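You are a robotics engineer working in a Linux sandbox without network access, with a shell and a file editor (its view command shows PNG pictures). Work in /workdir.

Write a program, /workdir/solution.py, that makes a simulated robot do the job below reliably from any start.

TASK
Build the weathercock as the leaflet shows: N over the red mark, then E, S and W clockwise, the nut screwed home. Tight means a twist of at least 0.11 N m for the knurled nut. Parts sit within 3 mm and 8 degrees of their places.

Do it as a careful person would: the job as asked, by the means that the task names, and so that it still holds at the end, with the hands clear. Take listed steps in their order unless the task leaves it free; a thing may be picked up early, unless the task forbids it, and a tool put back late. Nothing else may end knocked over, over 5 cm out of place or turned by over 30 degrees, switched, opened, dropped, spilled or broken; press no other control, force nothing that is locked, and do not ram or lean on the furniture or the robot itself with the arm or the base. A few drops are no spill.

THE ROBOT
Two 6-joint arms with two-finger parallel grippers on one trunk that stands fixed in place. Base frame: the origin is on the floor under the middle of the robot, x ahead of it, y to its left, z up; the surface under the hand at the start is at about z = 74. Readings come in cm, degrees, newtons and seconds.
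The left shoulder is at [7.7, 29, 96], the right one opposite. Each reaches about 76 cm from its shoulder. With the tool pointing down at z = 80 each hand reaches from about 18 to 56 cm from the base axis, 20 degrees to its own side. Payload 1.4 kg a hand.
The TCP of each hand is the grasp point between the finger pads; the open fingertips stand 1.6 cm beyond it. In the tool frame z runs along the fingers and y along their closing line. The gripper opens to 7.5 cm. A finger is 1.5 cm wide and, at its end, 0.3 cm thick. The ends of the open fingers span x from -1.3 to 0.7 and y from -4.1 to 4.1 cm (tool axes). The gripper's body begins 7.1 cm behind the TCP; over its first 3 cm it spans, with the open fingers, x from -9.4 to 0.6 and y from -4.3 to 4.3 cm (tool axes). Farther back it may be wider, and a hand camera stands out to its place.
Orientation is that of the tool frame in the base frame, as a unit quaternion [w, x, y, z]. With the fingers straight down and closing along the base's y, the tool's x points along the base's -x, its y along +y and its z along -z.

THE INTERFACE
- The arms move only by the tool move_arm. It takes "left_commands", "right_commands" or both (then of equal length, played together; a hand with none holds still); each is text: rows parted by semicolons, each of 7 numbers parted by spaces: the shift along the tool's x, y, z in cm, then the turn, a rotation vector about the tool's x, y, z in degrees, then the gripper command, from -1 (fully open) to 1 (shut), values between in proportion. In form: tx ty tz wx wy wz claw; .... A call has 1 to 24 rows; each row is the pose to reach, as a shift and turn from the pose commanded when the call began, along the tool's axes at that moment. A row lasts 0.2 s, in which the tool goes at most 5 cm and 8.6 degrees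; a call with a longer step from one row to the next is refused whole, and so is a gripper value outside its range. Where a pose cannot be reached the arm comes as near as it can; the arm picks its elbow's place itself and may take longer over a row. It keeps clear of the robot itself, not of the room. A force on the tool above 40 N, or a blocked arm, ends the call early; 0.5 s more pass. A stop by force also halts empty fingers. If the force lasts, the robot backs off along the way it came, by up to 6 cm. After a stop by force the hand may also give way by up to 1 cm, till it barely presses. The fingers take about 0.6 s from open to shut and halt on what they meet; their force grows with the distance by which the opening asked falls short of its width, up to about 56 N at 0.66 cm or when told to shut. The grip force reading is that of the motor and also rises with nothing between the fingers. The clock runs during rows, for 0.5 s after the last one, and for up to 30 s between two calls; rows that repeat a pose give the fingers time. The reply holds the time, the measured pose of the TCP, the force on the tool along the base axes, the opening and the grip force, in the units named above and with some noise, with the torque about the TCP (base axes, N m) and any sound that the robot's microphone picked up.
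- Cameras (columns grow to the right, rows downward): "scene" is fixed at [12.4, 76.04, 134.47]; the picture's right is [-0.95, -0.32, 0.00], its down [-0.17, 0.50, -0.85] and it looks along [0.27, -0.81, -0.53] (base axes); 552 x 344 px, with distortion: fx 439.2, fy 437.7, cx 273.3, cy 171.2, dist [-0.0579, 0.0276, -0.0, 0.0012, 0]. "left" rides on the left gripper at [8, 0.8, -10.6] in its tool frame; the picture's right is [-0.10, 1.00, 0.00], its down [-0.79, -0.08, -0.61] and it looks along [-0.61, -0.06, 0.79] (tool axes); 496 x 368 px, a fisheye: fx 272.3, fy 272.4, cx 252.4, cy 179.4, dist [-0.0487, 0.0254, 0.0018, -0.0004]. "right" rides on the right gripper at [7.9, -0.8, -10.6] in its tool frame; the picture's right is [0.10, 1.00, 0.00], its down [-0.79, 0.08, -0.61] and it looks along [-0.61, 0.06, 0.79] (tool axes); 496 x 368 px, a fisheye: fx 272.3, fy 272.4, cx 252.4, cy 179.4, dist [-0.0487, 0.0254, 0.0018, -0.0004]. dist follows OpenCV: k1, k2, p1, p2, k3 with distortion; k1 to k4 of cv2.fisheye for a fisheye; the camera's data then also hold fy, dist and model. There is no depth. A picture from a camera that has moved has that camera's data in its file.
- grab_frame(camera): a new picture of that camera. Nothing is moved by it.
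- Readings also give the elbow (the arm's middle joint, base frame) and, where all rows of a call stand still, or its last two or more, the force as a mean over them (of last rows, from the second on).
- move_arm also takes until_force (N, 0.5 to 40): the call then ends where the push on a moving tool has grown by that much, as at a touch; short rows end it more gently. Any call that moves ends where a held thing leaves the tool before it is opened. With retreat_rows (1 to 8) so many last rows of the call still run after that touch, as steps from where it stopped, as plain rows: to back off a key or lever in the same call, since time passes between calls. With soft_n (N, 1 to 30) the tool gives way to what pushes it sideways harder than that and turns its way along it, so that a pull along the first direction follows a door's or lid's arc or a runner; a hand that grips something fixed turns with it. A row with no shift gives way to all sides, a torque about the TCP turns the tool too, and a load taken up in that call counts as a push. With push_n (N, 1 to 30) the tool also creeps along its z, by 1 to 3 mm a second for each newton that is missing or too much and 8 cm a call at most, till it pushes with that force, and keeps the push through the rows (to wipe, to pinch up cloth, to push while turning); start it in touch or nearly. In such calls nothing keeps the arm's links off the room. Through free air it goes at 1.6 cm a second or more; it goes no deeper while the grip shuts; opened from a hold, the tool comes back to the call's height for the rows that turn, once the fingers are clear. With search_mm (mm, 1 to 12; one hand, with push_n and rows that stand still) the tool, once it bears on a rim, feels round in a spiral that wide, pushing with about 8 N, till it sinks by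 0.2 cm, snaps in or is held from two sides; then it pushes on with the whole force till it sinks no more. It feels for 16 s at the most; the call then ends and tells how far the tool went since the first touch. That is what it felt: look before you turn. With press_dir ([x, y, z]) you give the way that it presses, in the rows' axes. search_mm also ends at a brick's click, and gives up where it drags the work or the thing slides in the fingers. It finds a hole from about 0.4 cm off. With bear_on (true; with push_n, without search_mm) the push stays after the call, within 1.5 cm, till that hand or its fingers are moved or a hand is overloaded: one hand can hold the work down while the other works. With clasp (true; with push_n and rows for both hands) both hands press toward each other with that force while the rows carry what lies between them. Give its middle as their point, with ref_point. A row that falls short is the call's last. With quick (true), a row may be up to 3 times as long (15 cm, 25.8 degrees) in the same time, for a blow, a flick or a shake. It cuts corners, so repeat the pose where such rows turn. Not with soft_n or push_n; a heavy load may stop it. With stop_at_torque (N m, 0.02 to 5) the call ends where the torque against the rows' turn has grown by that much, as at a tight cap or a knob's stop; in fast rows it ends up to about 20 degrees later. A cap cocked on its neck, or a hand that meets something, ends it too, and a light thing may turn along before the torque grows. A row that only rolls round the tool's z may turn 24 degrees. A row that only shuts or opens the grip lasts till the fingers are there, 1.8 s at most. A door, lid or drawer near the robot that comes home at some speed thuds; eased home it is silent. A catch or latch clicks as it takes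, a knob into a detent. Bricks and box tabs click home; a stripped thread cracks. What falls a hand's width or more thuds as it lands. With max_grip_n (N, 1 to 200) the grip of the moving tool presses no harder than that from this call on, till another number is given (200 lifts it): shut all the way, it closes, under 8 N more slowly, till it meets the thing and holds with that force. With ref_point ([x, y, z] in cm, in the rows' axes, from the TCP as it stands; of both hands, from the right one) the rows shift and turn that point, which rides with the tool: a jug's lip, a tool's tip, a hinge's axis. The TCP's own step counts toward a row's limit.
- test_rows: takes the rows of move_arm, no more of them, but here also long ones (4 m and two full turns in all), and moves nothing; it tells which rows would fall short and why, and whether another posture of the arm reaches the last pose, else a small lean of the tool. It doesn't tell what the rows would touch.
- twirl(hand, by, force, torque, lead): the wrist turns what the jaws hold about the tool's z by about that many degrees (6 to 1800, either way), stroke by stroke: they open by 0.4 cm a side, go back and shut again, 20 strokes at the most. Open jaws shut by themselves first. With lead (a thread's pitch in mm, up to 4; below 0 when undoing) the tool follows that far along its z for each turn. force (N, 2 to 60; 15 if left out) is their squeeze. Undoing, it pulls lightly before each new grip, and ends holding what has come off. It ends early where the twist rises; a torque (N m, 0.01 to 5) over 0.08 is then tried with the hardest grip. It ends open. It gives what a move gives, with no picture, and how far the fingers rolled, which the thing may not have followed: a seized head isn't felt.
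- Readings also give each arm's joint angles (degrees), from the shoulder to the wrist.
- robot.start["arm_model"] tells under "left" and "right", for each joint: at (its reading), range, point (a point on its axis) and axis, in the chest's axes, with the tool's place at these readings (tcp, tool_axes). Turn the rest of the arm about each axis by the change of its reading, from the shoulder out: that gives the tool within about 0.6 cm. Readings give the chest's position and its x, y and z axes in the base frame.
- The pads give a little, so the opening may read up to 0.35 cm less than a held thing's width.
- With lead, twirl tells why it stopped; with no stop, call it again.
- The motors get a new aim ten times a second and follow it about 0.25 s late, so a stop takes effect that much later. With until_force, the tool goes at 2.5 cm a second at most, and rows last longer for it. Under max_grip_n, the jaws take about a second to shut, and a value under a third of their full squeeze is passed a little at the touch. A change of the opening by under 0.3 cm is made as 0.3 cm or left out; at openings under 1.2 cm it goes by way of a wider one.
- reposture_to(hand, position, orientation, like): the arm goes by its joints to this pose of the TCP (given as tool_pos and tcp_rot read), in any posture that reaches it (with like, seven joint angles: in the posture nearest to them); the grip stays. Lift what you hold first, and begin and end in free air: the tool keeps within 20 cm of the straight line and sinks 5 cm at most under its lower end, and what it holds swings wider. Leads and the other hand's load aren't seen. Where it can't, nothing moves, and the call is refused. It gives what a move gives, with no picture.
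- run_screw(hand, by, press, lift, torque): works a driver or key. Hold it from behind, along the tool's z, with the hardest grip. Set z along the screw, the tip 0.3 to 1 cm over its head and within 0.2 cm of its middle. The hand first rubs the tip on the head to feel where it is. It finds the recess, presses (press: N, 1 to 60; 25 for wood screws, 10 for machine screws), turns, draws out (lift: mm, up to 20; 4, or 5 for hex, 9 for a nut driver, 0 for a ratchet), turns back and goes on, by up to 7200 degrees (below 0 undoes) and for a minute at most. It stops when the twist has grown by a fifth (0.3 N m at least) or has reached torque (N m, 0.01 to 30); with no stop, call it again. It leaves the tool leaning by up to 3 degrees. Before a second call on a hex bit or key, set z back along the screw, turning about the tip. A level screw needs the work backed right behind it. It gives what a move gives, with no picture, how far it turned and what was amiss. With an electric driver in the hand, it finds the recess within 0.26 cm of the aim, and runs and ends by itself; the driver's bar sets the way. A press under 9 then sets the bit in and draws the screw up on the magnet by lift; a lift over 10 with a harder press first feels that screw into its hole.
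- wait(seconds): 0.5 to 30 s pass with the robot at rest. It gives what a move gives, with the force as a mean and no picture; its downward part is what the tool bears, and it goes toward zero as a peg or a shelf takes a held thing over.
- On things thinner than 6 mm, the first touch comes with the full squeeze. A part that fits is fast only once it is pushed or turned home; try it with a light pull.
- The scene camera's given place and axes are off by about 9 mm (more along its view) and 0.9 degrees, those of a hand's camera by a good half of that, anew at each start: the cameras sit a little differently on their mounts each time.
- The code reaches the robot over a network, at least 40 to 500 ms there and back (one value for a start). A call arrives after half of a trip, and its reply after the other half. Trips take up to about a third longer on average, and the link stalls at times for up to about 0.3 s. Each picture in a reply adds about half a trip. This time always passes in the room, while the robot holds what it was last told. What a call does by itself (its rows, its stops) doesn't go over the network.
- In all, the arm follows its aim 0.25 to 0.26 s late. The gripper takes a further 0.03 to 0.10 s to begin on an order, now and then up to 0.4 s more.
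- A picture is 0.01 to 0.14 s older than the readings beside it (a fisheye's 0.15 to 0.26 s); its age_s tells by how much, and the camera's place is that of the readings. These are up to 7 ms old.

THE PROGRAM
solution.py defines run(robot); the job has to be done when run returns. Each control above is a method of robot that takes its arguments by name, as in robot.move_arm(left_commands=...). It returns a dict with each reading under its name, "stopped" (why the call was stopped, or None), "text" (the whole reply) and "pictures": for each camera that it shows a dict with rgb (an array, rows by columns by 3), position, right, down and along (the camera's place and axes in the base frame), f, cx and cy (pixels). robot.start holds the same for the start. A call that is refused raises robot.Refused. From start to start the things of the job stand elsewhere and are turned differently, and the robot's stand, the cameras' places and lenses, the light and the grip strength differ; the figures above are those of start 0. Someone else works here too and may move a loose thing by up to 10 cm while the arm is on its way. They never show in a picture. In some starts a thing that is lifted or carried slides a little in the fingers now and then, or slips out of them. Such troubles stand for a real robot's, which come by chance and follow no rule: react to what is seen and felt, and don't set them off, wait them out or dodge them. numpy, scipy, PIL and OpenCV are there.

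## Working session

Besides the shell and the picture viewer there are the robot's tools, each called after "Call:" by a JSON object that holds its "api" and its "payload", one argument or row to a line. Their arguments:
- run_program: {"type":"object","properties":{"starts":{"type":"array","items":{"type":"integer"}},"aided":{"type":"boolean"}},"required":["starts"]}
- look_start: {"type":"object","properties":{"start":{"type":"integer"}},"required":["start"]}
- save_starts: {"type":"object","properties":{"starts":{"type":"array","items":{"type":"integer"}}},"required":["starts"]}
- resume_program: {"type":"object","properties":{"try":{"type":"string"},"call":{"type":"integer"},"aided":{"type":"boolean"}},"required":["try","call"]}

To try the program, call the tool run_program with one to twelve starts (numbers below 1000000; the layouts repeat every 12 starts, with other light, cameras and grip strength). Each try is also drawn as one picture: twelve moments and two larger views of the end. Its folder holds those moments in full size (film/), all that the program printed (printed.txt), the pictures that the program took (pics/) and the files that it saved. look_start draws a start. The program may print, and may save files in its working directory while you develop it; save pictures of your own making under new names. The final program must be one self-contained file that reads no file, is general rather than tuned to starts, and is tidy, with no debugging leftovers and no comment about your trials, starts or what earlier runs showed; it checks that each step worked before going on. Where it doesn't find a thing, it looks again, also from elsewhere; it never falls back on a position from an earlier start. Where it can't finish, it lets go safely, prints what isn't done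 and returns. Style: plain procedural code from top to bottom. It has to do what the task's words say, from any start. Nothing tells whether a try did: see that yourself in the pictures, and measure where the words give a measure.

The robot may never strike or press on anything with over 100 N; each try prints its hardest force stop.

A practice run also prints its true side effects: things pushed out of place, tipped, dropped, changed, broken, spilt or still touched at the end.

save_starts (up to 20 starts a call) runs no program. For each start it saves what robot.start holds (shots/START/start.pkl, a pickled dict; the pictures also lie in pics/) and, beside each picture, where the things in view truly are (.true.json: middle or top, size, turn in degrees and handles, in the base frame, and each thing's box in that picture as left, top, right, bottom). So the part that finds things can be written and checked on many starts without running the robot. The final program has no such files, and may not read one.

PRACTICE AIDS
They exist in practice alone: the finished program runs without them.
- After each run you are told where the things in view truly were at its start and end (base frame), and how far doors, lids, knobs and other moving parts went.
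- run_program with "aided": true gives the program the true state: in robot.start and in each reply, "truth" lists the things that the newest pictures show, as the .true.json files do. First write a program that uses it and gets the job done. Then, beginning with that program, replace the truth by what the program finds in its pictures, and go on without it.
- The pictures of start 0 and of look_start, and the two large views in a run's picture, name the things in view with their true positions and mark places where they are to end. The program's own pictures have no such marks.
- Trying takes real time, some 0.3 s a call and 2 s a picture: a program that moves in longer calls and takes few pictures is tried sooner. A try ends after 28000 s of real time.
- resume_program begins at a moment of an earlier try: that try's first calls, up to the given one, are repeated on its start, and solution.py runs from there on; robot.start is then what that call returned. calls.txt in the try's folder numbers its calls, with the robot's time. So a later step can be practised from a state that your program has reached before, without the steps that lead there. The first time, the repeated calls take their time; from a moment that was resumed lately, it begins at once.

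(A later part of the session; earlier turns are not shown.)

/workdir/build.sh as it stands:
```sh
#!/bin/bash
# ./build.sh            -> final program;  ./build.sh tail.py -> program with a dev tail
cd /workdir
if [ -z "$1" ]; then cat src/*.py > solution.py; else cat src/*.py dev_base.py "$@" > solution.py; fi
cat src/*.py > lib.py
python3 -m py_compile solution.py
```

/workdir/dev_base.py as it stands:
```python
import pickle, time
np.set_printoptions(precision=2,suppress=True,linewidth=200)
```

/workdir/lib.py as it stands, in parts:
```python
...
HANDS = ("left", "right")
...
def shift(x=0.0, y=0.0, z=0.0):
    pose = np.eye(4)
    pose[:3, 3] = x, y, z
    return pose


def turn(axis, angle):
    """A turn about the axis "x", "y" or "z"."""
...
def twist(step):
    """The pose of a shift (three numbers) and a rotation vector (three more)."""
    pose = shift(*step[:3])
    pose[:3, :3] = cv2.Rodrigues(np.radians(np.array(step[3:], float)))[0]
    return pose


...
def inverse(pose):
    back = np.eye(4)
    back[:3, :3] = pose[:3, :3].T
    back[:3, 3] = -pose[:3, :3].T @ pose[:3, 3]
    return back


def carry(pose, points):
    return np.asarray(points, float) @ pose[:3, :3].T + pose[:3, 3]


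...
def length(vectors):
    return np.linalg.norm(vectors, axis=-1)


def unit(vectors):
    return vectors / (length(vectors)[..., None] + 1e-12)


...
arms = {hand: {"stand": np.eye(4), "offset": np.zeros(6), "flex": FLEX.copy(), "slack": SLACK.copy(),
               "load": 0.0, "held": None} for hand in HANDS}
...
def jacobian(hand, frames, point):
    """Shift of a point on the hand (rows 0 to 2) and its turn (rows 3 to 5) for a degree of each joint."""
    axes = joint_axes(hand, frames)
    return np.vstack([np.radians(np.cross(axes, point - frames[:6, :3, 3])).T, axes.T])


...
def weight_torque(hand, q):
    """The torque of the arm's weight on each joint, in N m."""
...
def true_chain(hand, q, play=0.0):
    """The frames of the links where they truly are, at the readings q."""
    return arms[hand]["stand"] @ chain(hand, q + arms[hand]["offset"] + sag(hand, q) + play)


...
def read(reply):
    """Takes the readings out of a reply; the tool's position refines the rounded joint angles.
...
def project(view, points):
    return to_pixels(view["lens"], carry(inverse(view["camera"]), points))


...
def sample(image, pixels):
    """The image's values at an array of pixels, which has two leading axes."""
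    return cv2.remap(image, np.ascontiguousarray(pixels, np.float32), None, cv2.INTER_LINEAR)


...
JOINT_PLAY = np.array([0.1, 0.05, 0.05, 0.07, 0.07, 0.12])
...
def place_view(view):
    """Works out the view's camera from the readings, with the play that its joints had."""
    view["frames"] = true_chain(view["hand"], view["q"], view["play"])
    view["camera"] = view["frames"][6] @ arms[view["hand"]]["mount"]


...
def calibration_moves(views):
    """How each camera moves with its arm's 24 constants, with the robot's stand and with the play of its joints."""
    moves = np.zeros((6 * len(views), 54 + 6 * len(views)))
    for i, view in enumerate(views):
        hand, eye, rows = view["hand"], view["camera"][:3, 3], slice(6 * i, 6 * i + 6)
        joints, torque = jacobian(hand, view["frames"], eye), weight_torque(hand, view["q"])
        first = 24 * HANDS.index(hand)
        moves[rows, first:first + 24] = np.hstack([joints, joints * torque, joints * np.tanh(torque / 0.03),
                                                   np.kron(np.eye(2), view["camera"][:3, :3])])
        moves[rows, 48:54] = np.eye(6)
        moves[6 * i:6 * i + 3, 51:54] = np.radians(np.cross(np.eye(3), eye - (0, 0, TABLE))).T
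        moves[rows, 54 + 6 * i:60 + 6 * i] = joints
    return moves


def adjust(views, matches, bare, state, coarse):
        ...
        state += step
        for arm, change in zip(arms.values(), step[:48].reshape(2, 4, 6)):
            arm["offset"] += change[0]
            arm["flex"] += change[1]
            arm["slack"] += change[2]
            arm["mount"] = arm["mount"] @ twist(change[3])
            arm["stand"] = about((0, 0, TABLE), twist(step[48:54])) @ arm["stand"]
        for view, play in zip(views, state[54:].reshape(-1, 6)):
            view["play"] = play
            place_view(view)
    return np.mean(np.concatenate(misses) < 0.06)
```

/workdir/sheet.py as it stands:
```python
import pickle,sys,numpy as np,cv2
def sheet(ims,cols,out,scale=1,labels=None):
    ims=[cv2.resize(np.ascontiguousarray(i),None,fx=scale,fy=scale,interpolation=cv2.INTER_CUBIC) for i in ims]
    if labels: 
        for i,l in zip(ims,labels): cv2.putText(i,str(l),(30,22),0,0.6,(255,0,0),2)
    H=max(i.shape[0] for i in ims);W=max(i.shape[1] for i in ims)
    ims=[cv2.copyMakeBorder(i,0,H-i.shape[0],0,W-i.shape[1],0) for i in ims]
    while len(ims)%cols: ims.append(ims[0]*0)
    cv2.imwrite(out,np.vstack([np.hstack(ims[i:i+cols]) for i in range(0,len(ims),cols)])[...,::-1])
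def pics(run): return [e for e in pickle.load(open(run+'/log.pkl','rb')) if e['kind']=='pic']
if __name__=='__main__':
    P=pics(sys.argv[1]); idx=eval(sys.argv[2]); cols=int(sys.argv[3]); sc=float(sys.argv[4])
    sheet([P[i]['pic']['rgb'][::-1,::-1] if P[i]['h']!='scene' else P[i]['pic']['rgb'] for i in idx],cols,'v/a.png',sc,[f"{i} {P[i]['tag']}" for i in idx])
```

View /workdir/v/a.png

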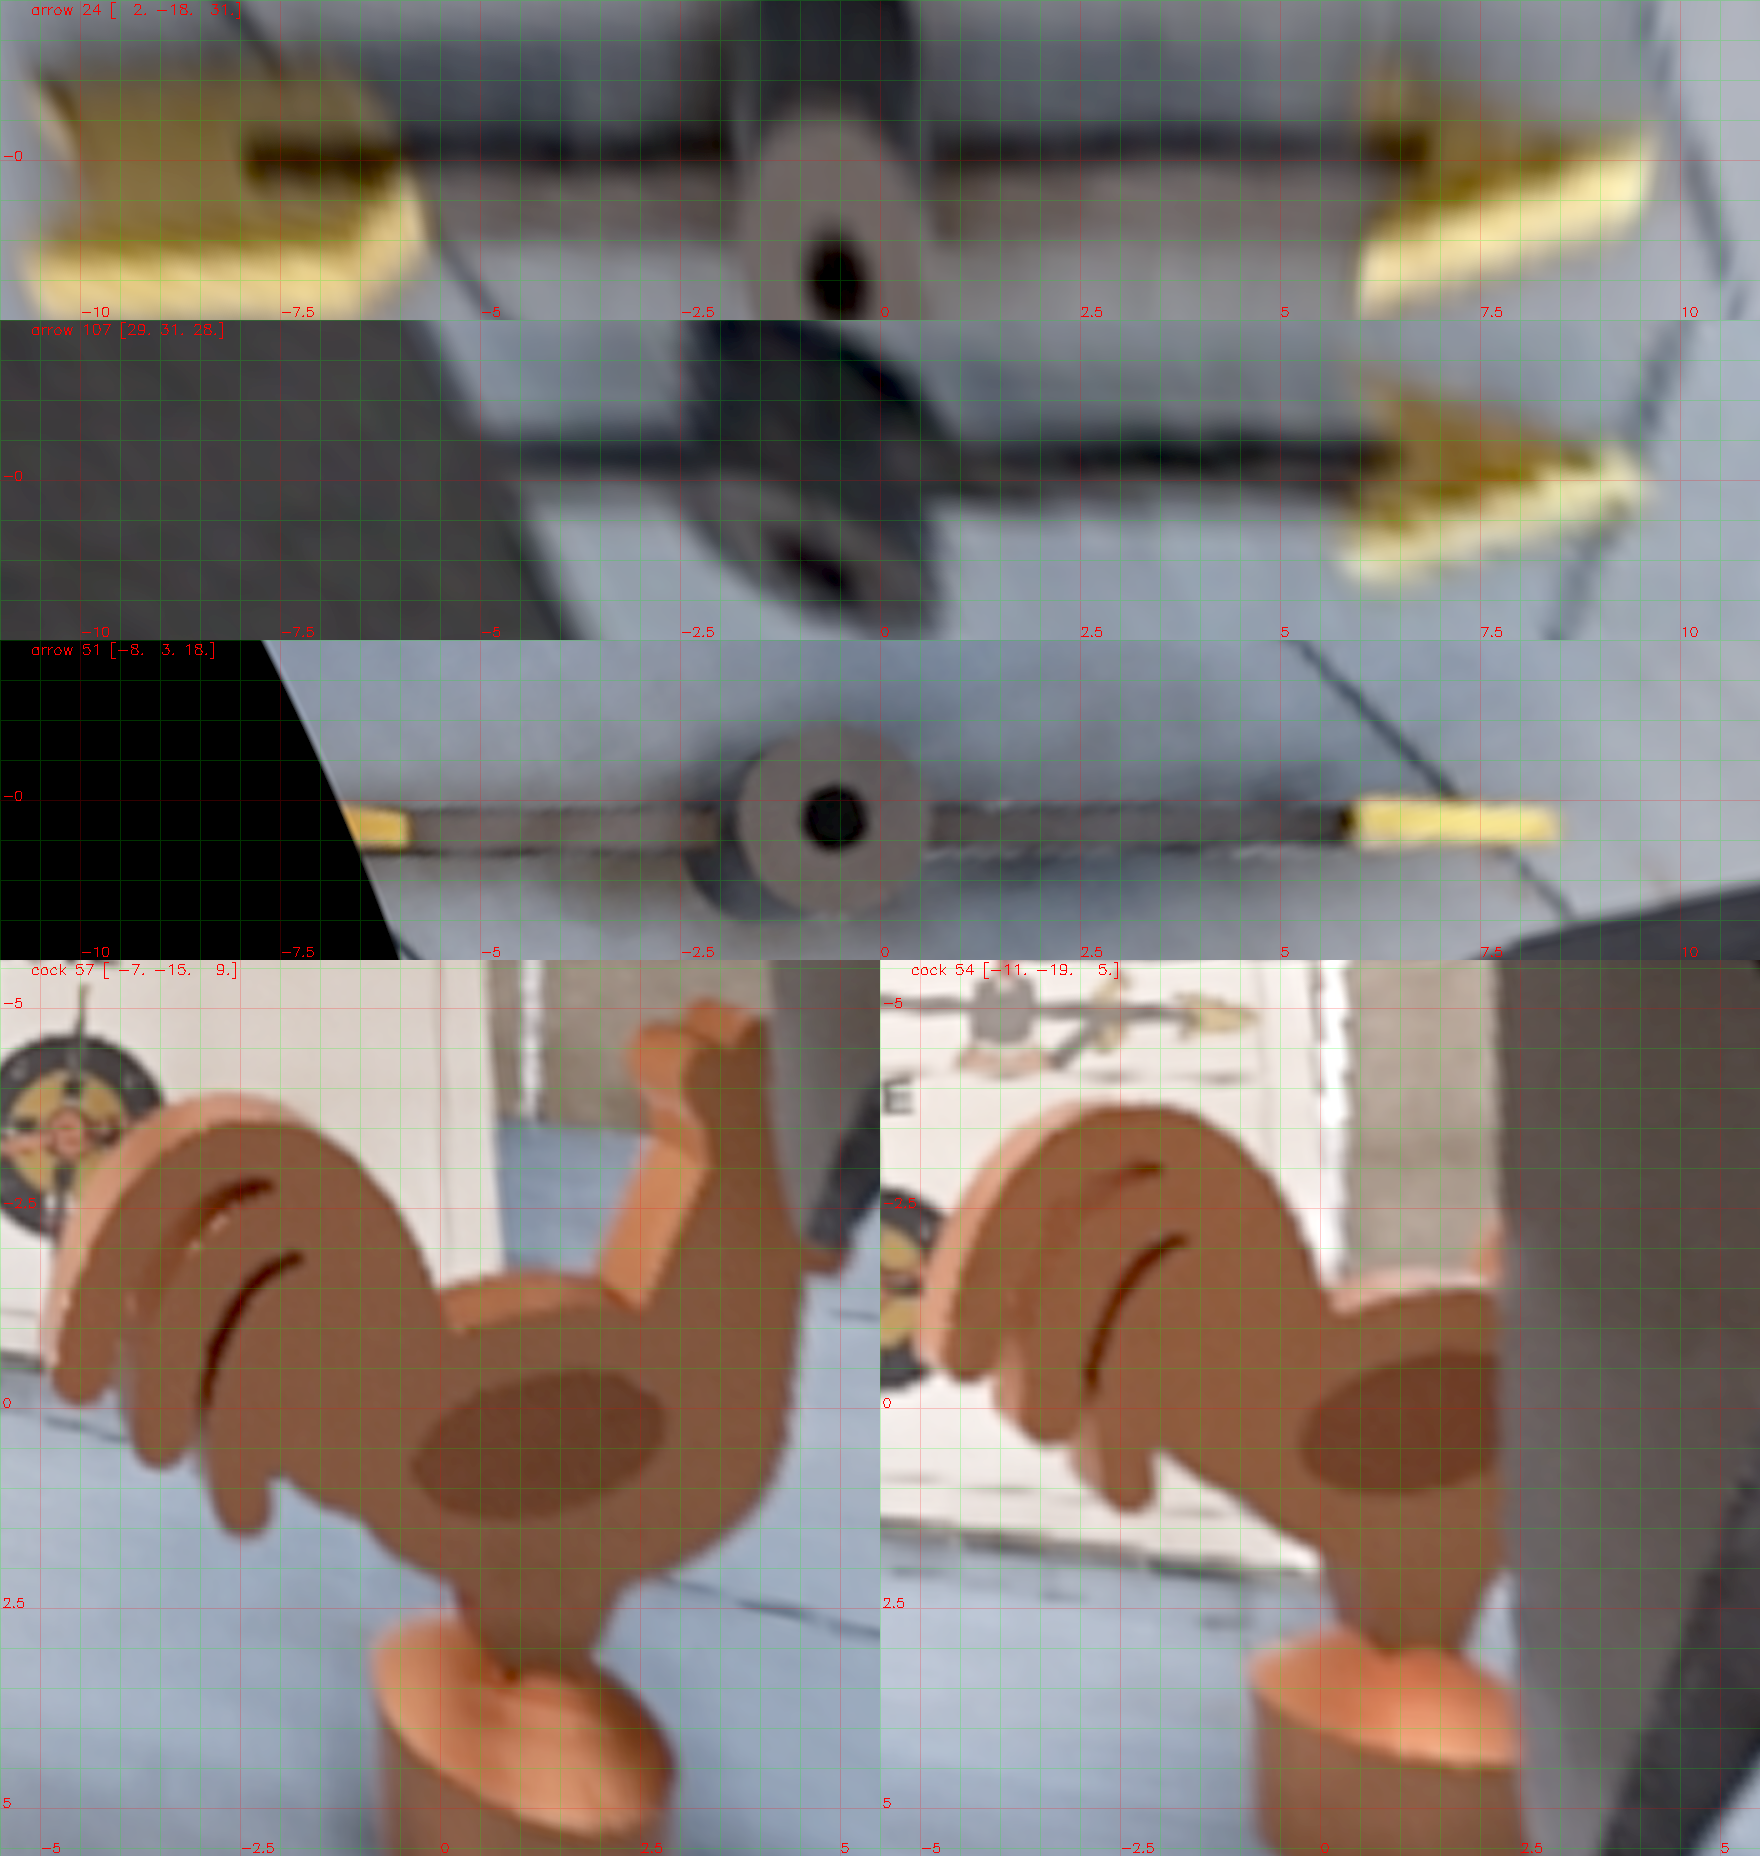

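View /workdir/v/b.png

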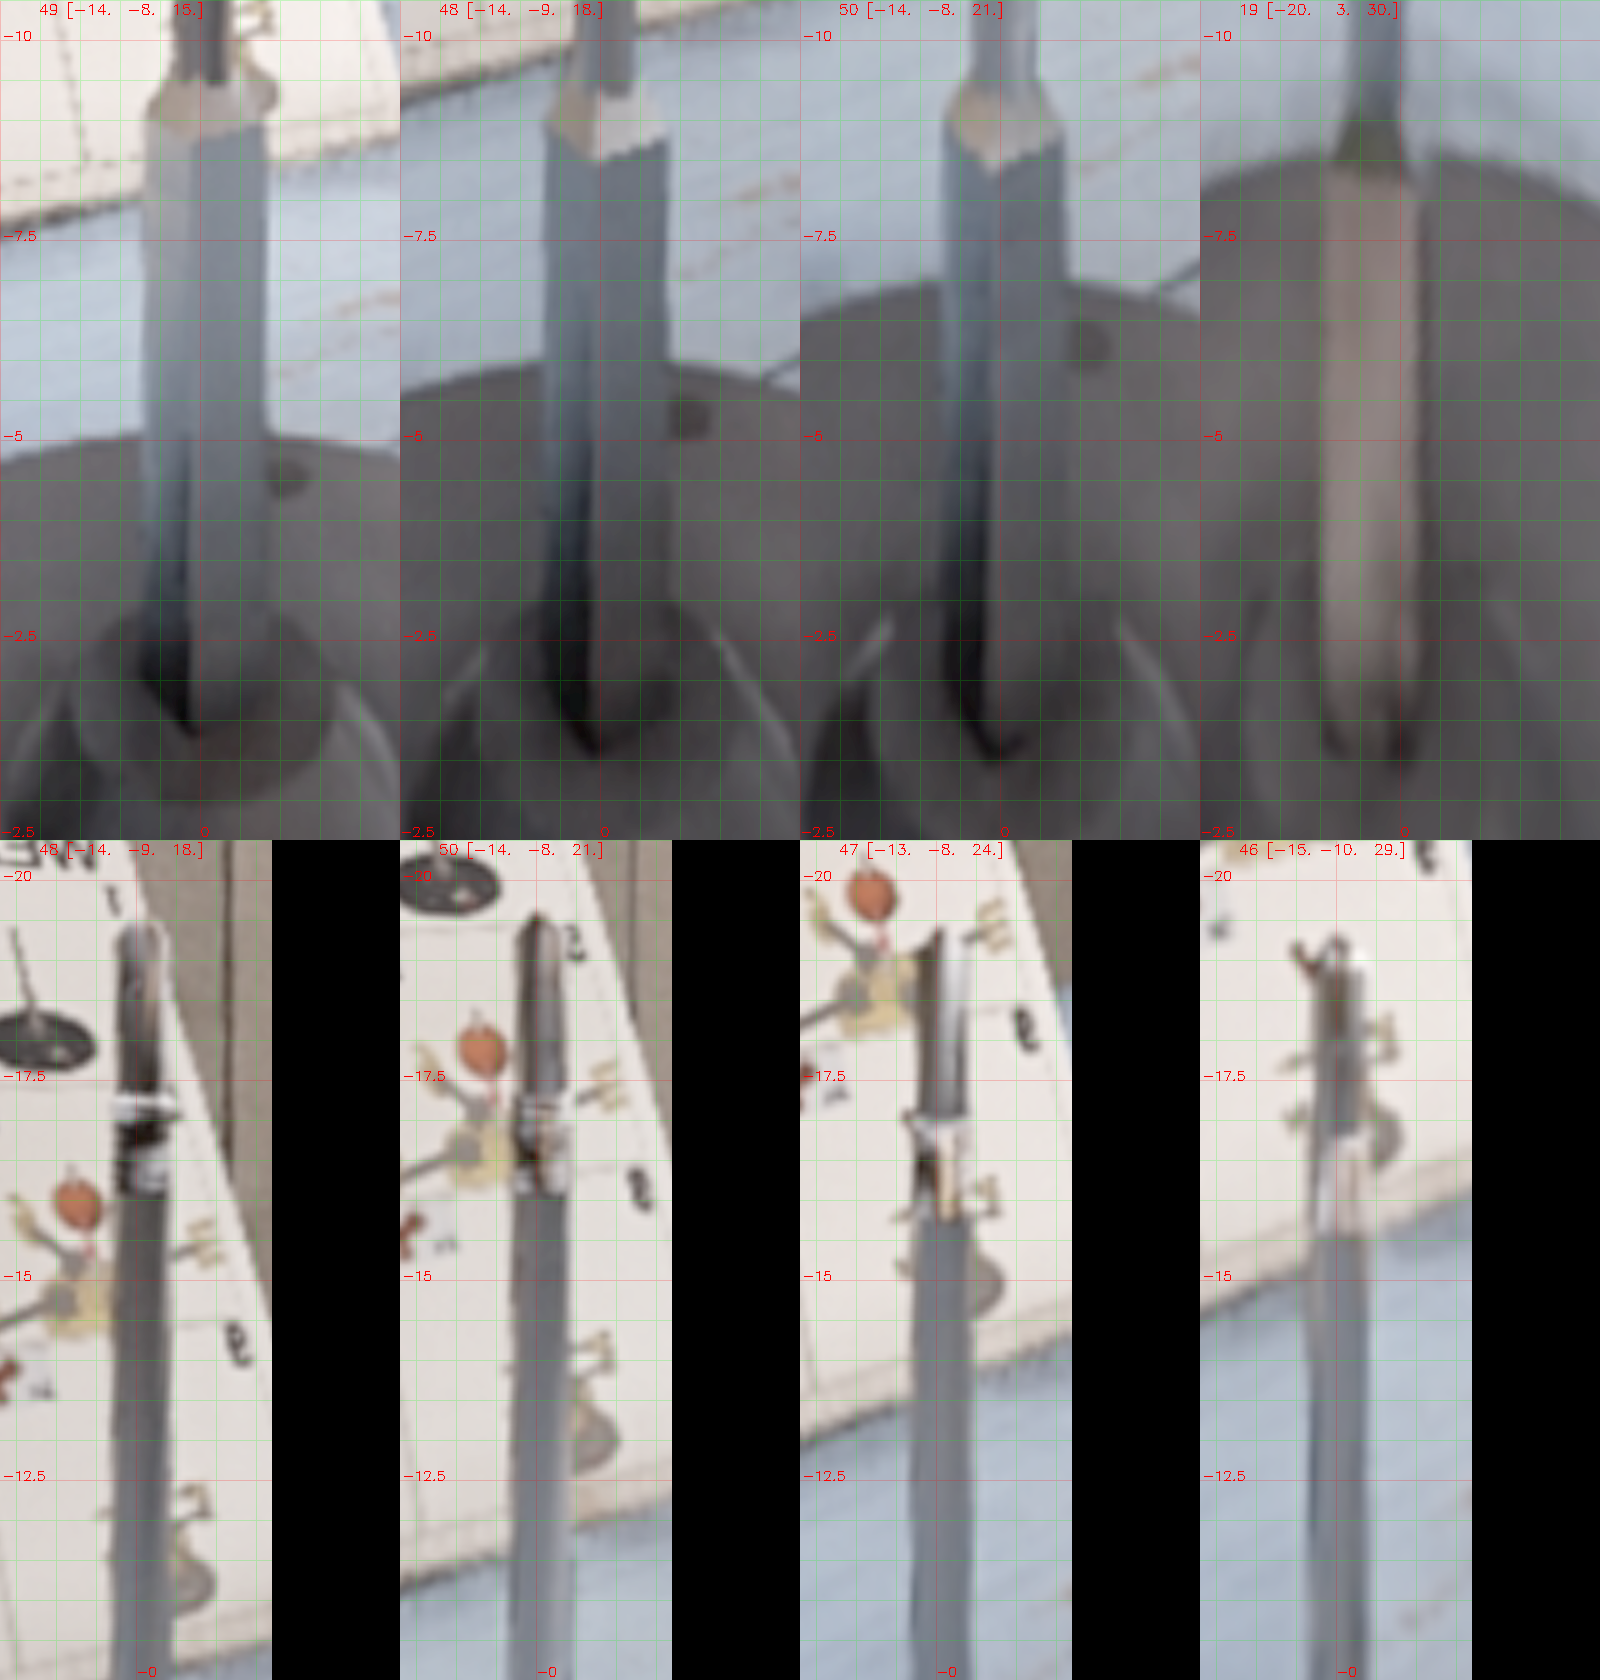

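```bash
cd /workdir && cat > src/d_shapes.py <<'E'
# ---------------------------------------------------------------- shapes, each a set of convex pieces

def block(xs, ys, zs):
    return np.array(list(itertools.product(xs, ys, zs)), float)


def lathe(*profile, sides=24):
    """Corners of a body turned about z; the profile is pairs of radius and height."""
    angles = (np.arange(sides) + 0.5) * 2 * math.pi / sides
    return np.array([(r * math.cos(a), r * math.sin(a), z) for r, z in profile for a in angles])


def square(*profile):
    """Corners of a body with a square section; the profile is pairs of width and height."""
    return lathe(*[(width / math.sqrt(2), z) for width, z in profile], sides=4)


def plate(thickness, *outline):
    """Corners of an upright plate with an outline in x and z."""
    return np.array([(x, y, z) for x, z in outline for y in (-thickness / 2, thickness / 2)])


def ball(radius, height):
    most = math.asin(height / 2 / radius)
    return lathe(*[(radius * math.cos(a), height / 2 + radius * math.sin(a)) for a in np.linspace(-most, most, 9)],
                 sides=20)


def strokes(width, *lines):
    """The plates of a letter at the end of a compass arm."""
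    plates = []
    for line in lines:
        for a, b in zip(np.array(line[:-1], float), np.array(line[1:], float)):
            along = unit(b - a) * width / 2
            across, a, b = along[::-1] * (1, -1), a + LETTER_MIDDLE - 0.5 * along, b + LETTER_MIDDLE + 0.5 * along
            plates.append(plate(ROD_WIDTH, a + across, a - across, b + across, b - across))
    return plates


def convex(corners):
    """The planes of a convex hull, and its edges with the normals of the faces that meet there."""
    hull = ConvexHull(corners)
    faces, edges = hull.equations, []
    for face, (triangle, neighbours) in enumerate(zip(hull.simplices, hull.neighbors)):
        for k, other in enumerate(neighbours):
            if other > face and faces[face, :3] @ faces[other, :3] < 0.9999:
                edges.append(np.r_[corners[np.delete(triangle, k)], faces[[face, other], :3]])
    return faces[np.unique(faces.round(4), axis=0, return_index=True)[1]], np.array(edges)


def make_shape(**pieces):
    """A shape from lists of convex pieces, one list for each material."""
    corners = [piece for group in pieces.values() for piece in group]
    planes, edges = zip(*map(convex, corners))
    every = np.vstack(corners)
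    middle = (every.min(0) + every.max(0)) / 2
    return {"pieces": corners, "corners": every, "middle": middle, "radius": length(every - middle).max(),
            "material": np.array([material for material, group in pieces.items() for _ in group]),
            "planes": np.vstack(planes), "first": np.cumsum([0] + [len(group) for group in planes[:-1]]),
            "edges": np.vstack(edges), "edge piece": np.repeat(np.arange(len(edges)), [len(group) for group in edges])}


def bore(width, *heights, sides=16):
    """The dark mouths of a hole along z."""
    radius = width / 2 * (math.sqrt(2) if sides == 4 else 1)
    return [lathe((radius, z - 0.02), (radius, z + 0.02), sides=sides) for z in heights]


def outside(shape, points):
    """About how far points, in the shape's frame, lie outside it."""
    beyond = shape["planes"][:, :3] @ points.T + shape["planes"][:, 3:]
    return np.maximum.reduceat(beyond, shape["first"]).min(0)


def skin(shape):
    """Points spread over the shape's surface."""
    if "skin" not in shape:
        step, points = np.clip(shape["radius"] / 20, 0.3, 1.0), []
        for piece in shape["pieces"]:
            for a, b, c in piece[ConvexHull(piece).simplices]:
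                count = math.ceil(1.5 * max(length(a - b), length(b - c), length(c - a)) / step)
                u, v = np.array(np.triu_indices(count + 1))[:, :, None] / count
                points.append(a * u + b * (v - u) + c * (1 - v))
        points = np.vstack(points)
        shape["skin"] = points[np.unique((points / step).round(), axis=0, return_index=True)[1]]
    return shape["skin"]


ROD_WIDTH, LETTER_MIDDLE, SOCKET_OUT = 0.6, np.array([6.6, 0.8]), 3.1
LETTERS = {"N": [[(-1, -1.5), (-1, 1.5), (1, -1.5), (1, 1.5)]],
           "E": [[(1.1, 1.5), (-1, 1.5), (-1, -1.5), (1.1, -1.5)], [(-1, 0), (0.6, 0)]],
           "S": [[(1, 1.05), (0.5, 1.5), (-0.5, 1.5), (-1, 1.05), (-1, 0.45), (-0.5, 0), (0.5, 0), (1, -0.45),
                  (1, -1.05), (0.5, -1.5), (-0.5, -1.5), (-1, -1.05)]],
           "W": [[(-1.3, 1.5), (-0.6, -1.5), (0, 0.6), (0.6, -1.5), (1.3, 1.5)]]}
SHAPES = {
    "foot": make_shape(
        black=[lathe((7.5, 0), (7.5, 1.0), sides=40), lathe((2.3, 1.0), (1.6, 2.0))],
        steel=[square((1.1, 2.0), (1.1, 9.0), (0.6, 9.6)), lathe((0.35, 9.5), (0.35, 17.2), sides=12),
               lathe((0.3, 17.2), (0.3, 19.3), (0.03, 19.6), sides=12)],
        red=[np.array([(x, y, z) for x, y in ((-7.3, 0), (-5.8, 1.2), (-5.8, -1.2)) for z in (1.0, 1.03)])]),
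    "large ball": make_shape(copper=[ball(2.6, 4.6)], hole=bore(1.7, 0, 4.6)),
    "hub": make_shape(
        gold=[lathe((4.3, 0), (4.3, 1.6), sides=32), lathe((1.3, 1.6), (1.3, 3.0))],
        hole=bore(1.16, 0, 3.0, sides=4) + [carry(turn("z", a) @ shift(SOCKET_OUT), bore(1.06, 1.6, sides=4)[0])
                                           for a in (0, 90, 180, 270)]),
    "small ball": make_shape(copper=[ball(1.8, 3.2)], hole=bore(0.8, 0, 3.2)),
    "ring": make_shape(white=[lathe((1.2, 0), (1.2, 0.8))], hole=bore(0.8, 0, 0.8)),
    "arrow": make_shape(
        black=[lathe((1.2, 0), (1.2, 2.4))] + [block((s * 1.15, s * 7.3), (-0.3, 0.3), (0.9, 1.5)) for s in (-1, 1)],
        gold=[plate(0.5, (6.6, 0), (6.6, 2.4), (10.2, 1.2))]
        + [plate(0.5, (-5.2, 1.2), (-6.0, z), (-10.2, z), (-9.4, 1.2)) for z in (0, 2.4)],
        hole=bore(0.8, 0, 2.4)),
    "nut": make_shape(gold=[lathe((1.4, 0), (1.4, 1.2))], hole=bore(0.7, 0, 1.2)),
    "cockerel": make_shape(
        copper=[lathe((1.6, 0), (1.6, 2.0), (0.6, 2.6)), plate(0.8, (-0.5, 2.4), (0.5, 2.4), (1.1, 3.6), (-1.1, 3.6)),
                plate(0.8, (-1.0, 3.4), (1.4, 3.4), (2.6, 4.0), (3.1, 5.0), (3.1, 6.2), (1.2, 6.9), (-1.0, 6.6),
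                      (-2.9, 4.7), (-2.0, 3.9)),
                plate(0.8, (1.2, 6.8), (3.1, 6.2), (3.2, 9.0), (2.9, 10.2), (2.1, 10.2), (1.8, 9.7), (2.0, 8.4)),
                plate(0.8, (3.0, 8.4), (3.0, 9.2), (3.9, 8.7)),
                plate(0.8, (-1.0, 6.6), (-1.5, 7.9), (-2.4, 8.9), (-3.5, 9.1), (-4.7, 8.4), (-5.6, 7.0), (-6.0, 5.7),
                      (-3.6, 3.9), (-2.0, 3.9))],
        hole=bore(0.7, 0)),
    "rack": make_shape(wood=[block((-10, 10), (-3.6, 1.0), (0, 2.0)), block((-10, 10), (2.4, 3.6), (0, 2.0)),
                             block((-10, 10), (1.0, 2.4), (0, 0.6))]),
    "leaflet": make_shape(paper=[plate(43, (0, 0), (19, 26.8), (19, 0))]),
}
for letter, lines in LETTERS.items():
    SHAPES[letter] = make_shape(
        black=[square((1.6, 0), (1.6, 1.6)), square((0.8, -1.6), (1.0, -1.4), (1.0, 0)),
               block((0.8, 5.5), (-ROD_WIDTH / 2, ROD_WIDTH / 2), (0.55, 1.05))],
        gold=strokes(0.55, *lines))

FINGER = [block((-0.45, 0.62), (0, 0.22), [1.58]), block((-1.8, 0.6), (0, 0.45), [0]),
          block((-4.7, 0.55), (0.1, 1.5), [-3]),
          np.vstack([block([-9.3], (0.2, 2.3), [-5.2]), block((-9.3, 0.5), (0.2, 2.4), (-5.5, -6.9))])]
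PALM = [block((-9.4, 0.6), (-4.3, 4.3), (-8.6, -6.2)), block((-9.4, -7), (-3.2, 3.2), (-11, -8.6)),
        lathe((3.0, -8.6), (3.0, -20), sides=8) - (4.4, 0, 0), block((-1.5, 8), (-0.9, 0.9), (-12.9, -11.9)),
        carry(shift(8.8, 0, -12.3) @ turn("y", -37.5), block((-1.15, 1.15), (-2.1, 2.1), (-1.15, 1.15)))]
LINKS = {1: make_shape(black=[lathe((4.2, -3), (4.2, 30), sides=8)]),
         2: make_shape(black=[block((-9.5, 3.5), (-3.5, 3.5), (-3.5, 6)), block((-9.5, -2.5), (-3.5, 3.5), (6, 27.5))]),
         3: make_shape(black=[block((-8, 3.5), (-3.5, 3.5), (-2, 10.7))])}
grippers = {}


def gripper(gap):
    """The gripper's shape in the tool's frame."""
    gap = round(max(0.0, gap), 2)
    if gap not in grippers:
        grippers[gap] = make_shape(black=PALM + [(np.vstack(FINGER[k:k + 2]) + (0, gap / 2, 0)) * (1, s, 1)
                                                 for k in range(3) for s in (-1, 1)])
    return grippers[gap]


E
cat > src/f_fitting.py <<'E'
# ---------------------------------------------------------------- fitting shapes to pictures

things = {}


def thing_pose(thing, stances):
    """A thing's pose in the base frame; that of a held thing is kept in its tool's frame."""
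    return stances[thing["hand"]]["frames"][6] @ thing["pose"] if thing["hand"] else thing["pose"]


def robot_pieces(stances):
    pieces = []
    for stance in stances.values():
        pieces.append((gripper(stance["gap"]), stance["frames"][6]))
        pieces += [(shape, stance["frames"][k]) for k, shape in LINKS.items()]
    return pieces


def first_hits(scene, eye, points):
    """For the rays from the eye through points: where they first meet a shape (1 at the point), and its material."""
    nearest, material = np.full(len(points), np.inf), np.full(len(points), "", "U6")
    ways = unit(points - eye)
    for shape, pose in scene:
        middle = carry(pose, shape["middle"]) - eye
        near = np.flatnonzero(length(middle - np.maximum(ways @ middle, 0)[:, None] * ways) < shape["radius"])
        if len(near):
            normals = shape["planes"][:, :3] @ pose[:3, :3].T
            closing = normals @ (points[near] - eye).T + 1e-9
            meet = -(normals @ (eye - pose[:3, 3]) + shape["planes"][:, 3])[:, None] / closing
            enter = np.maximum.reduceat(np.where(closing < 0, meet, -np.inf), shape["first"])
            leave = np.minimum.reduceat(np.where(closing > 0, meet, np.inf), shape["first"])
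            enter[(enter > leave) | (enter < 0.02)] = np.inf
            closer = enter.min(0) < nearest[near]
            nearest[near[closer]] = enter.min(0)[closer]
            material[near[closer]] = shape["material"][enter.argmin(0)[closer]]
    return nearest, material


def outline(shape, pose, view, scene):
    """Points on the shape's visible outlines (in its frame), the outward ways in the picture, and the materials."""
    eye = carry(inverse(pose), view["camera"][:3, 3])
    edges = shape["edges"]
    facing = np.einsum("nkd,nd->nk", edges[:, 2:], eye - edges[:, 0]) > 0
    chosen = np.flatnonzero(facing[:, 0] != facing[:, 1])
    a, b = edges[chosen, 0], edges[chosen, 1]
    spans = np.cumsum(length(np.cross(unit(a - eye), unit(b - eye)))) * view["lens"]["focus"][0]
    at = np.arange(1.0, spans[-1], max(2.0, spans[-1] / 400))
    k = np.searchsorted(spans, at)
    points = b[k] + (a[k] - b[k]) * ((spans[k] - at) / np.diff(spans, prepend=0)[k])[:, None]
    out = unit(np.cross(a[k] - eye, b[k] - eye))
    out *= np.sign((out * (edges[chosen[k], 2] + edges[chosen[k], 3])).sum(1))[:, None]
    depth, material = length(points - eye), shape["material"][shape["edge piece"][chosen[k]]]
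    out *= depth[:, None] / view["lens"]["focus"][0]
    pixels = project(view, carry(pose, points))
    good = in_picture(view, pixels)
    points, out, depth, material, pixels = (part[good] for part in (points, out, depth, material, pixels))
    reach, met = first_hits(scene, view["camera"][:3, 3], carry(pose, np.vstack([points - 0.5 * out, points + 1.5 * out])))
    (inner, outer), (inner_met, outer_met) = reach.reshape(2, -1), met.reshape(2, -1)
    good = (inner_met == material) & (abs(inner - 1) * depth < 1.0)
    good &= (outer_met != material) & ((1 - outer) * depth < 0.4)
    along = unit(project(view, carry(pose, points + 0.01 * (b[k] - a[k])[in_picture(view, None, good=len(at))])) - pixels)
    return points, out, material, good


E
python3 - <<'E'
s=open('/workdir/src/f_fitting.py').read()
a=s.index('def outline')
s=s[:a]+'''def in_picture(view, pixels, border=8):
    lens = view["lens"]
    inside = (pixels > border) & (pixels < np.subtract(lens["size"], border + 1))
    return inside.all(-1) & (length(pixels - lens["middle"]) < 1.0 * lens["focus"][0])


def outline(shape, pose, view, scene):
    """Points on the shape's visible outlines (in its frame), the outward ways in the picture, and the materials."""
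    eye, edges = carry(inverse(pose), view["camera"][:3, 3]), shape["edges"]
    facing = np.einsum("nkd,nd->nk", edges[:, 2:], eye - edges[:, 0]) > 0
    chosen = np.flatnonzero(facing[:, 0] != facing[:, 1])
    spans = length(np.cross(unit(edges[chosen, 0] - eye), unit(edges[chosen, 1] - eye))) * view["lens"]["focus"][0]
    ends = np.cumsum(spans)
    at = np.arange(1.0, ends[-1], max(2.0, ends[-1] / 400))
    k = np.searchsorted(ends, at)
    a, b, left, right = edges[chosen[k]].transpose(1, 0, 2)
    points = b + (a - b) * ((ends[k] - at) / spans[k])[:, None]
    depth, material = length(points - eye), shape["material"][shape["edge piece"][chosen[k]]]
    out = unit(np.cross(a - eye, b - eye))
    out *= (np.sign((out * (left + right)).sum(1)) * depth / view["lens"]["focus"][0])[:, None]
    pixels, ahead, aside = project(view, carry(pose, [points, points + 0.02 * unit(b - a), points + out]))
    ways = unit(ahead - pixels)[:, ::-1] * (1, -1)
    ways *= np.sign((ways * (aside - pixels)).sum(1))[:, None]
    reach, met = first_hits(scene, view["camera"][:3, 3], carry(pose, np.vstack([points - 0.5 * out, points + 1.5 * out])))
    (inner, outer), (inner_met, outer_met) = reach.reshape(2, -1), met.reshape(2, -1)
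    good = in_picture(view, pixels) & (inner_met == material) & (abs(inner - 1) * depth < 1.0)
    good &= (outer_met != material) & ((1 - outer) * depth < 0.6)
    return points[good], ways[good], material[good]


CONTRAST = {"black": (-0.8, -1.6, -0.8), "hole": (-1.6, -0.8, 0), "gold": (0.8, 1.6, -2.4), "copper": (3.2, -1.8, -1.4),
            "red": (3, -2, -1), "white": (2.4, 1.2, 0), "wood": (3, 0, -3), "paper": (3, 0, 0), "steel": (0, 0, 0)}


def find_edges(view, pixels, ways, material, search):
    """The three likeliest edges across each point of an outline: how far out they lie, and how well they suit."""
    offsets = np.arange(-search - 2, search + 2.1, 0.5)
    lines = pixels[:, None] + offsets[:, None] * ways[:, None]
    along = 0.7 * ways[:, None, ::-1] * (1, -1)
    colour = sum(sample(view["image"], lines + side * along) for side in (-1, 0, 1)) / 3
    slope = length(colour[:, 2:] - colour[:, :-2])
    before, here, after = slope[:, 2:-4], slope[:, 3:-3], slope[:, 4:-2]
    tint = np.log(colour + 12)
    step = tint[:, 1:-7] - tint[:, 7:-1]
    suits = np.einsum("nkc,nc->nk", step, np.array([CONTRAST[name] for name in material]))
    suits = np.where((material == "steel")[:, None], 2 * length(step), suits)
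    suits = np.clip(suits, 0, 1) * here / (here + 0.25 * here.max(1, keepdims=True) + 3) * 1.3
    suits *= (here > before) & (here >= after)
    places = offsets[4:-4] + 0.25 * (before - after) / np.minimum(before + after - 2 * here, -1e-6)
    best = np.argsort(-suits, 1)[:, :3]
    suits = np.take_along_axis(suits, best, 1)
    return np.take_along_axis(places, best, 1) * (suits > 0), suits


def scene_of(view, others):
    """All shapes, with their poses, that may hide something in a view."""
    return robot_pieces(view["stances"]) + [(thing["shape"], thing_pose(thing, view["stances"])) for thing in others]


def trace(view, thing, scene, search):
    """The thing's outline in a view with the edges found near it, or None if none of it shows."""
    pose = thing_pose(thing, view["stances"])
    if carry(inverse(view["camera"]) @ pose, thing["shape"]["middle"])[2] < 0:
        return None
    points, ways, material = outline(thing["shape"], pose, view, scene)
    if len(points) < 4:
        return None
    pixels = project(view, carry(pose, points))
    places, suits = find_edges(view, pixels, ways, material, search)
    return {"view": view, "thing": thing, "points": points, "ways": ways, "material": material,
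            "edges": places + (pixels * ways).sum(1)[:, None], "suits": suits}


def trace_misses(found):
    """How far the found edges lie from the outline, and how the outline moves with a shift of its points."""
    view, ways = found["view"], found["ways"]
    points = carry(thing_pose(found["thing"], view["stances"]), found["points"])
    across = (project(view, points + np.vstack([np.zeros(3), 0.001 * np.eye(3)])[:, None]) * ways).sum(2)
    return found["edges"] - across[0][:, None], points, (across[1:] - across[0]).T / 0.001


def support(traces):
    """The share of outline points that lie on a suiting edge."""
    if not traces:
        return 0.0
    return np.concatenate([(np.exp(-0.5 * (trace_misses(found)[0] / 0.9) ** 2) * np.minimum(1, 2 * found["suits"])).max(1)
                           for found in traces]).mean()


def fit(fitted, views, others=(), searches=(8, 4, 3), play=True):
    """Moves things, within their spreads, till their outlines lie on the edges in the views.

    A thing's spread holds the shifts and turns that it may make, as columns, in its own frame about its "pivot".
    With play, the arms' joints may give a little in each view too. Each thing is told its "support",
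    how many outline points "showed", and the "doubt" (covariance) that is left.
    """
    stances = list({id(stance): stance for view in views for stance in view["stances"].values()}.values()) * play
    column = {id(item): 6 * k for k, item in enumerate(fitted + stances)}
    state = np.concatenate([np.zeros(6 * len(fitted))] + [stance["play"] / JOINT_PLAY for stance in stances])
    starts = [thing["pose"] @ shift(*thing["pivot"]) for thing in fitted]
    others = [thing for thing in others if id(thing) not in column]
    for search in searches:
        scenes = [scene_of(view, fitted + others) for view in views]
        traces = [found for view, scene in zip(views, scenes) for thing in fitted
                  if (found := trace(view, thing, scene, search))]
        for scale in np.geomspace(max(0.8, search / 2), 0.8 if search == searches[-1] else max(0.8, search / 5), 5):
            normal, pull = np.eye(len(state)), -state
            for found in traces:
                view, thing = found["view"], found["thing"]
                misses, points, slopes = trace_misses(found)
                shares = found["suits"] * np.exp(-0.5 * (misses / scale) ** 2)
                weight = shares.sum(1) / (shares.sum(1) + 0.15)
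                miss = (shares * misses).sum(1) / (shares.sum(1) + 1e-9)
                pose = thing_pose(thing, view["stances"])
                moves = np.zeros((len(points), len(state)))
                turns = np.radians(np.cross(points - carry(pose, thing["pivot"]), slopes))
                moves[:, column[id(thing)]:][:, :6] = np.c_[slopes @ pose[:3, :3], turns @ pose[:3, :3]] @ thing["spread"]
                for hand, sign in ((view["hand"], -1), (thing["hand"], 1)):
                    if hand and play:
                        stance = view["stances"][hand]
                        joints = np.c_[slopes, np.radians(np.cross(points, slopes))] @ jacobian(hand, stance["frames"], 0)
                        moves[:, column[id(stance)]:][:, :6] += sign * joints * JOINT_PLAY
                weight /= (1.2 * scale) ** 2 * (1 + len(points) / 150)
                normal += moves.T * weight @ moves
                pull = pull + moves.T @ (weight * miss)
            state = state + np.linalg.solve(normal, pull)
            for thing, start, values in zip(fitted, starts, state.reshape(-1, 6)):
                thing["pose"] = start @ twist(thing["spread"] @ values) @ shift(*-thing["pivot"])
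            for stance, values in zip(stances, state.reshape(-1, 6)[len(fitted):]):
                stance["play"] = values * JOINT_PLAY
            for view in views * play:
                place_view(view)
    doubt = np.linalg.inv(normal)
    for k, thing in enumerate(fitted):
        own = [found for found in traces if found["thing"] is thing]
        thing.update(support=support(own), showed=sum(len(found["points"]) for found in own),
                     doubt=thing["spread"] @ doubt[6 * k:6 * k + 6, 6 * k:6 * k + 6] @ thing["spread"].T)
    return traces


def new_thing(name, pose, hand=None):
    return {"name": name, "shape": SHAPES[name], "pose": pose, "hand": hand, "pivot": SHAPES[name]["middle"],
            "spread": np.zeros((6, 6))}


def loosen(thing, shifts, turns, axes=np.eye(4)):
    """Sets how far a fit may shift and turn the thing, along the given axes of the frame that it is kept in."""
    back = thing["pose"][:3, :3].T @ axes[:3, :3]
    thing["spread"] = np.kron(np.eye(2), back) * np.r_[np.ones(3) * shifts, np.ones(3) * turns]
    return thing


'''
open('/workdir/src/f_fitting.py','w').write(s)
s=open('/workdir/src/e_calibration.py').read()
s=s.replace('''    """Works out the view's camera from the readings, with the play that its joints had."""
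    view["frames"] = true_chain(view["hand"], view["q"], view["play"])
    view["camera"] = view["frames"][6] @ arms[view["hand"]]["mount"]
''','''    """Works out the arms' links and the view's camera from the readings, with the play that the joints had."""
    for hand, stance in view["stances"].items():
        stance["frames"] = true_chain(hand, stance["q"], stance["play"])
    view["camera"] = view["stances"][view["hand"]]["frames"][6] @ arms[view["hand"]]["mount"]
''').replace('''        joints, torque = jacobian(hand, view["frames"], eye), weight_torque(hand, view["q"])
''','''        stance = view["stances"][hand]
        joints, torque = jacobian(hand, stance["frames"], eye), weight_torque(hand, stance["q"])
''').replace('''view["play"] = play''','''view["stances"][view["hand"]]["play"] = play''')
open('/workdir/src/e_calibration.py','w').write(s)
E
./build.sh; cat > dbg.py <<'E'
from lib import *
import pickle
from sheet import sheet
np.set_printoptions(precision=2,suppress=True,linewidth=200)
def upgrade(V):
    for v in V:
        if 'stances' not in v:
            v['stances']={h:dict(q=v['state'][h][0],gap=v['state'][h][1],play=v['play'] if h==v['hand'] else np.zeros(6)) for h in HANDS}
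        v['image']=v['rgb'].astype(np.float32); place_view(v)
    return V
def load(path):
    V,A=pickle.load(open(path,'rb'))
    for h in HANDS: arms[h].update(A[h])
    return upgrade(V)
def draw(v,traces,centre=None,half=None,size=400,label='',gamma=.7):
    if centre is None: c=np.array([248,184.]); half=248
    else: c=project(v,np.array(centre)); half=half*272/length(v['camera'][:3,3]-centre)
    k=size/2/half; M=np.array([[-k,0,size/2+k*c[0]],[0,-k,size/2+k*c[1]]])
    im=cv2.warpAffine(v['rgb'],M,(size,size),flags=cv2.INTER_CUBIC); im=(255*(im/255.)**gamma).astype(np.uint8)
    for f in traces:
        if f is None or f['view'] is not v: continue
        m,p,_=trace_misses(f); px=project(v,p); ok=(np.exp(-.5*(m/.9)**2)*np.minimum(1,2*f['suits'])).max(1)
        for q,o in zip(px@M[:,:2].T+M[:,2],ok): cv2.circle(im,(int(q[0]*16),int(q[1]*16)),18,(0,255,0) if o>.5 else (255,0,0),-1,cv2.LINE_AA,4)
    cv2.putText(im,label,(4,14),0,.5,(255,0,255)); return im
def wire(v,scene,scale=1.3):
    im=cv2.resize((255*(v['rgb']/255.)**.6).astype(np.uint8),None,fx=scale,fy=scale,interpolation=cv2.INTER_CUBIC)
    for sh,pose in scene:
        eye=carry(inverse(pose),v['camera'][:3,3]); E=sh['edges']; fc=np.einsum('nkd,nd->nk',E[:,2:],eye-E[:,0])>0
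        for a,b in E[fc[:,0]!=fc[:,1],:2]:
            P=carry(pose,np.linspace(a,b,8))
            if carry(inverse(v['camera']),P)[:,2].min()>.5: cv2.polylines(im,[(((project(v,P)+.5)*scale-.5)*16).astype(np.int32)],False,(255,0,0),1,cv2.LINE_AA,4)
    return im[::-1,::-1]
E
python3 - <<'E'
from dbg import *
V=load('runs/009_start0/views.pkl')
sheet([wire(V[i],robot_pieces(V[i]['stances'])) for i in (1,5,7,10,11,20,34,25,42)],3,'v/a.png')
E
```

```text
(no output)
```

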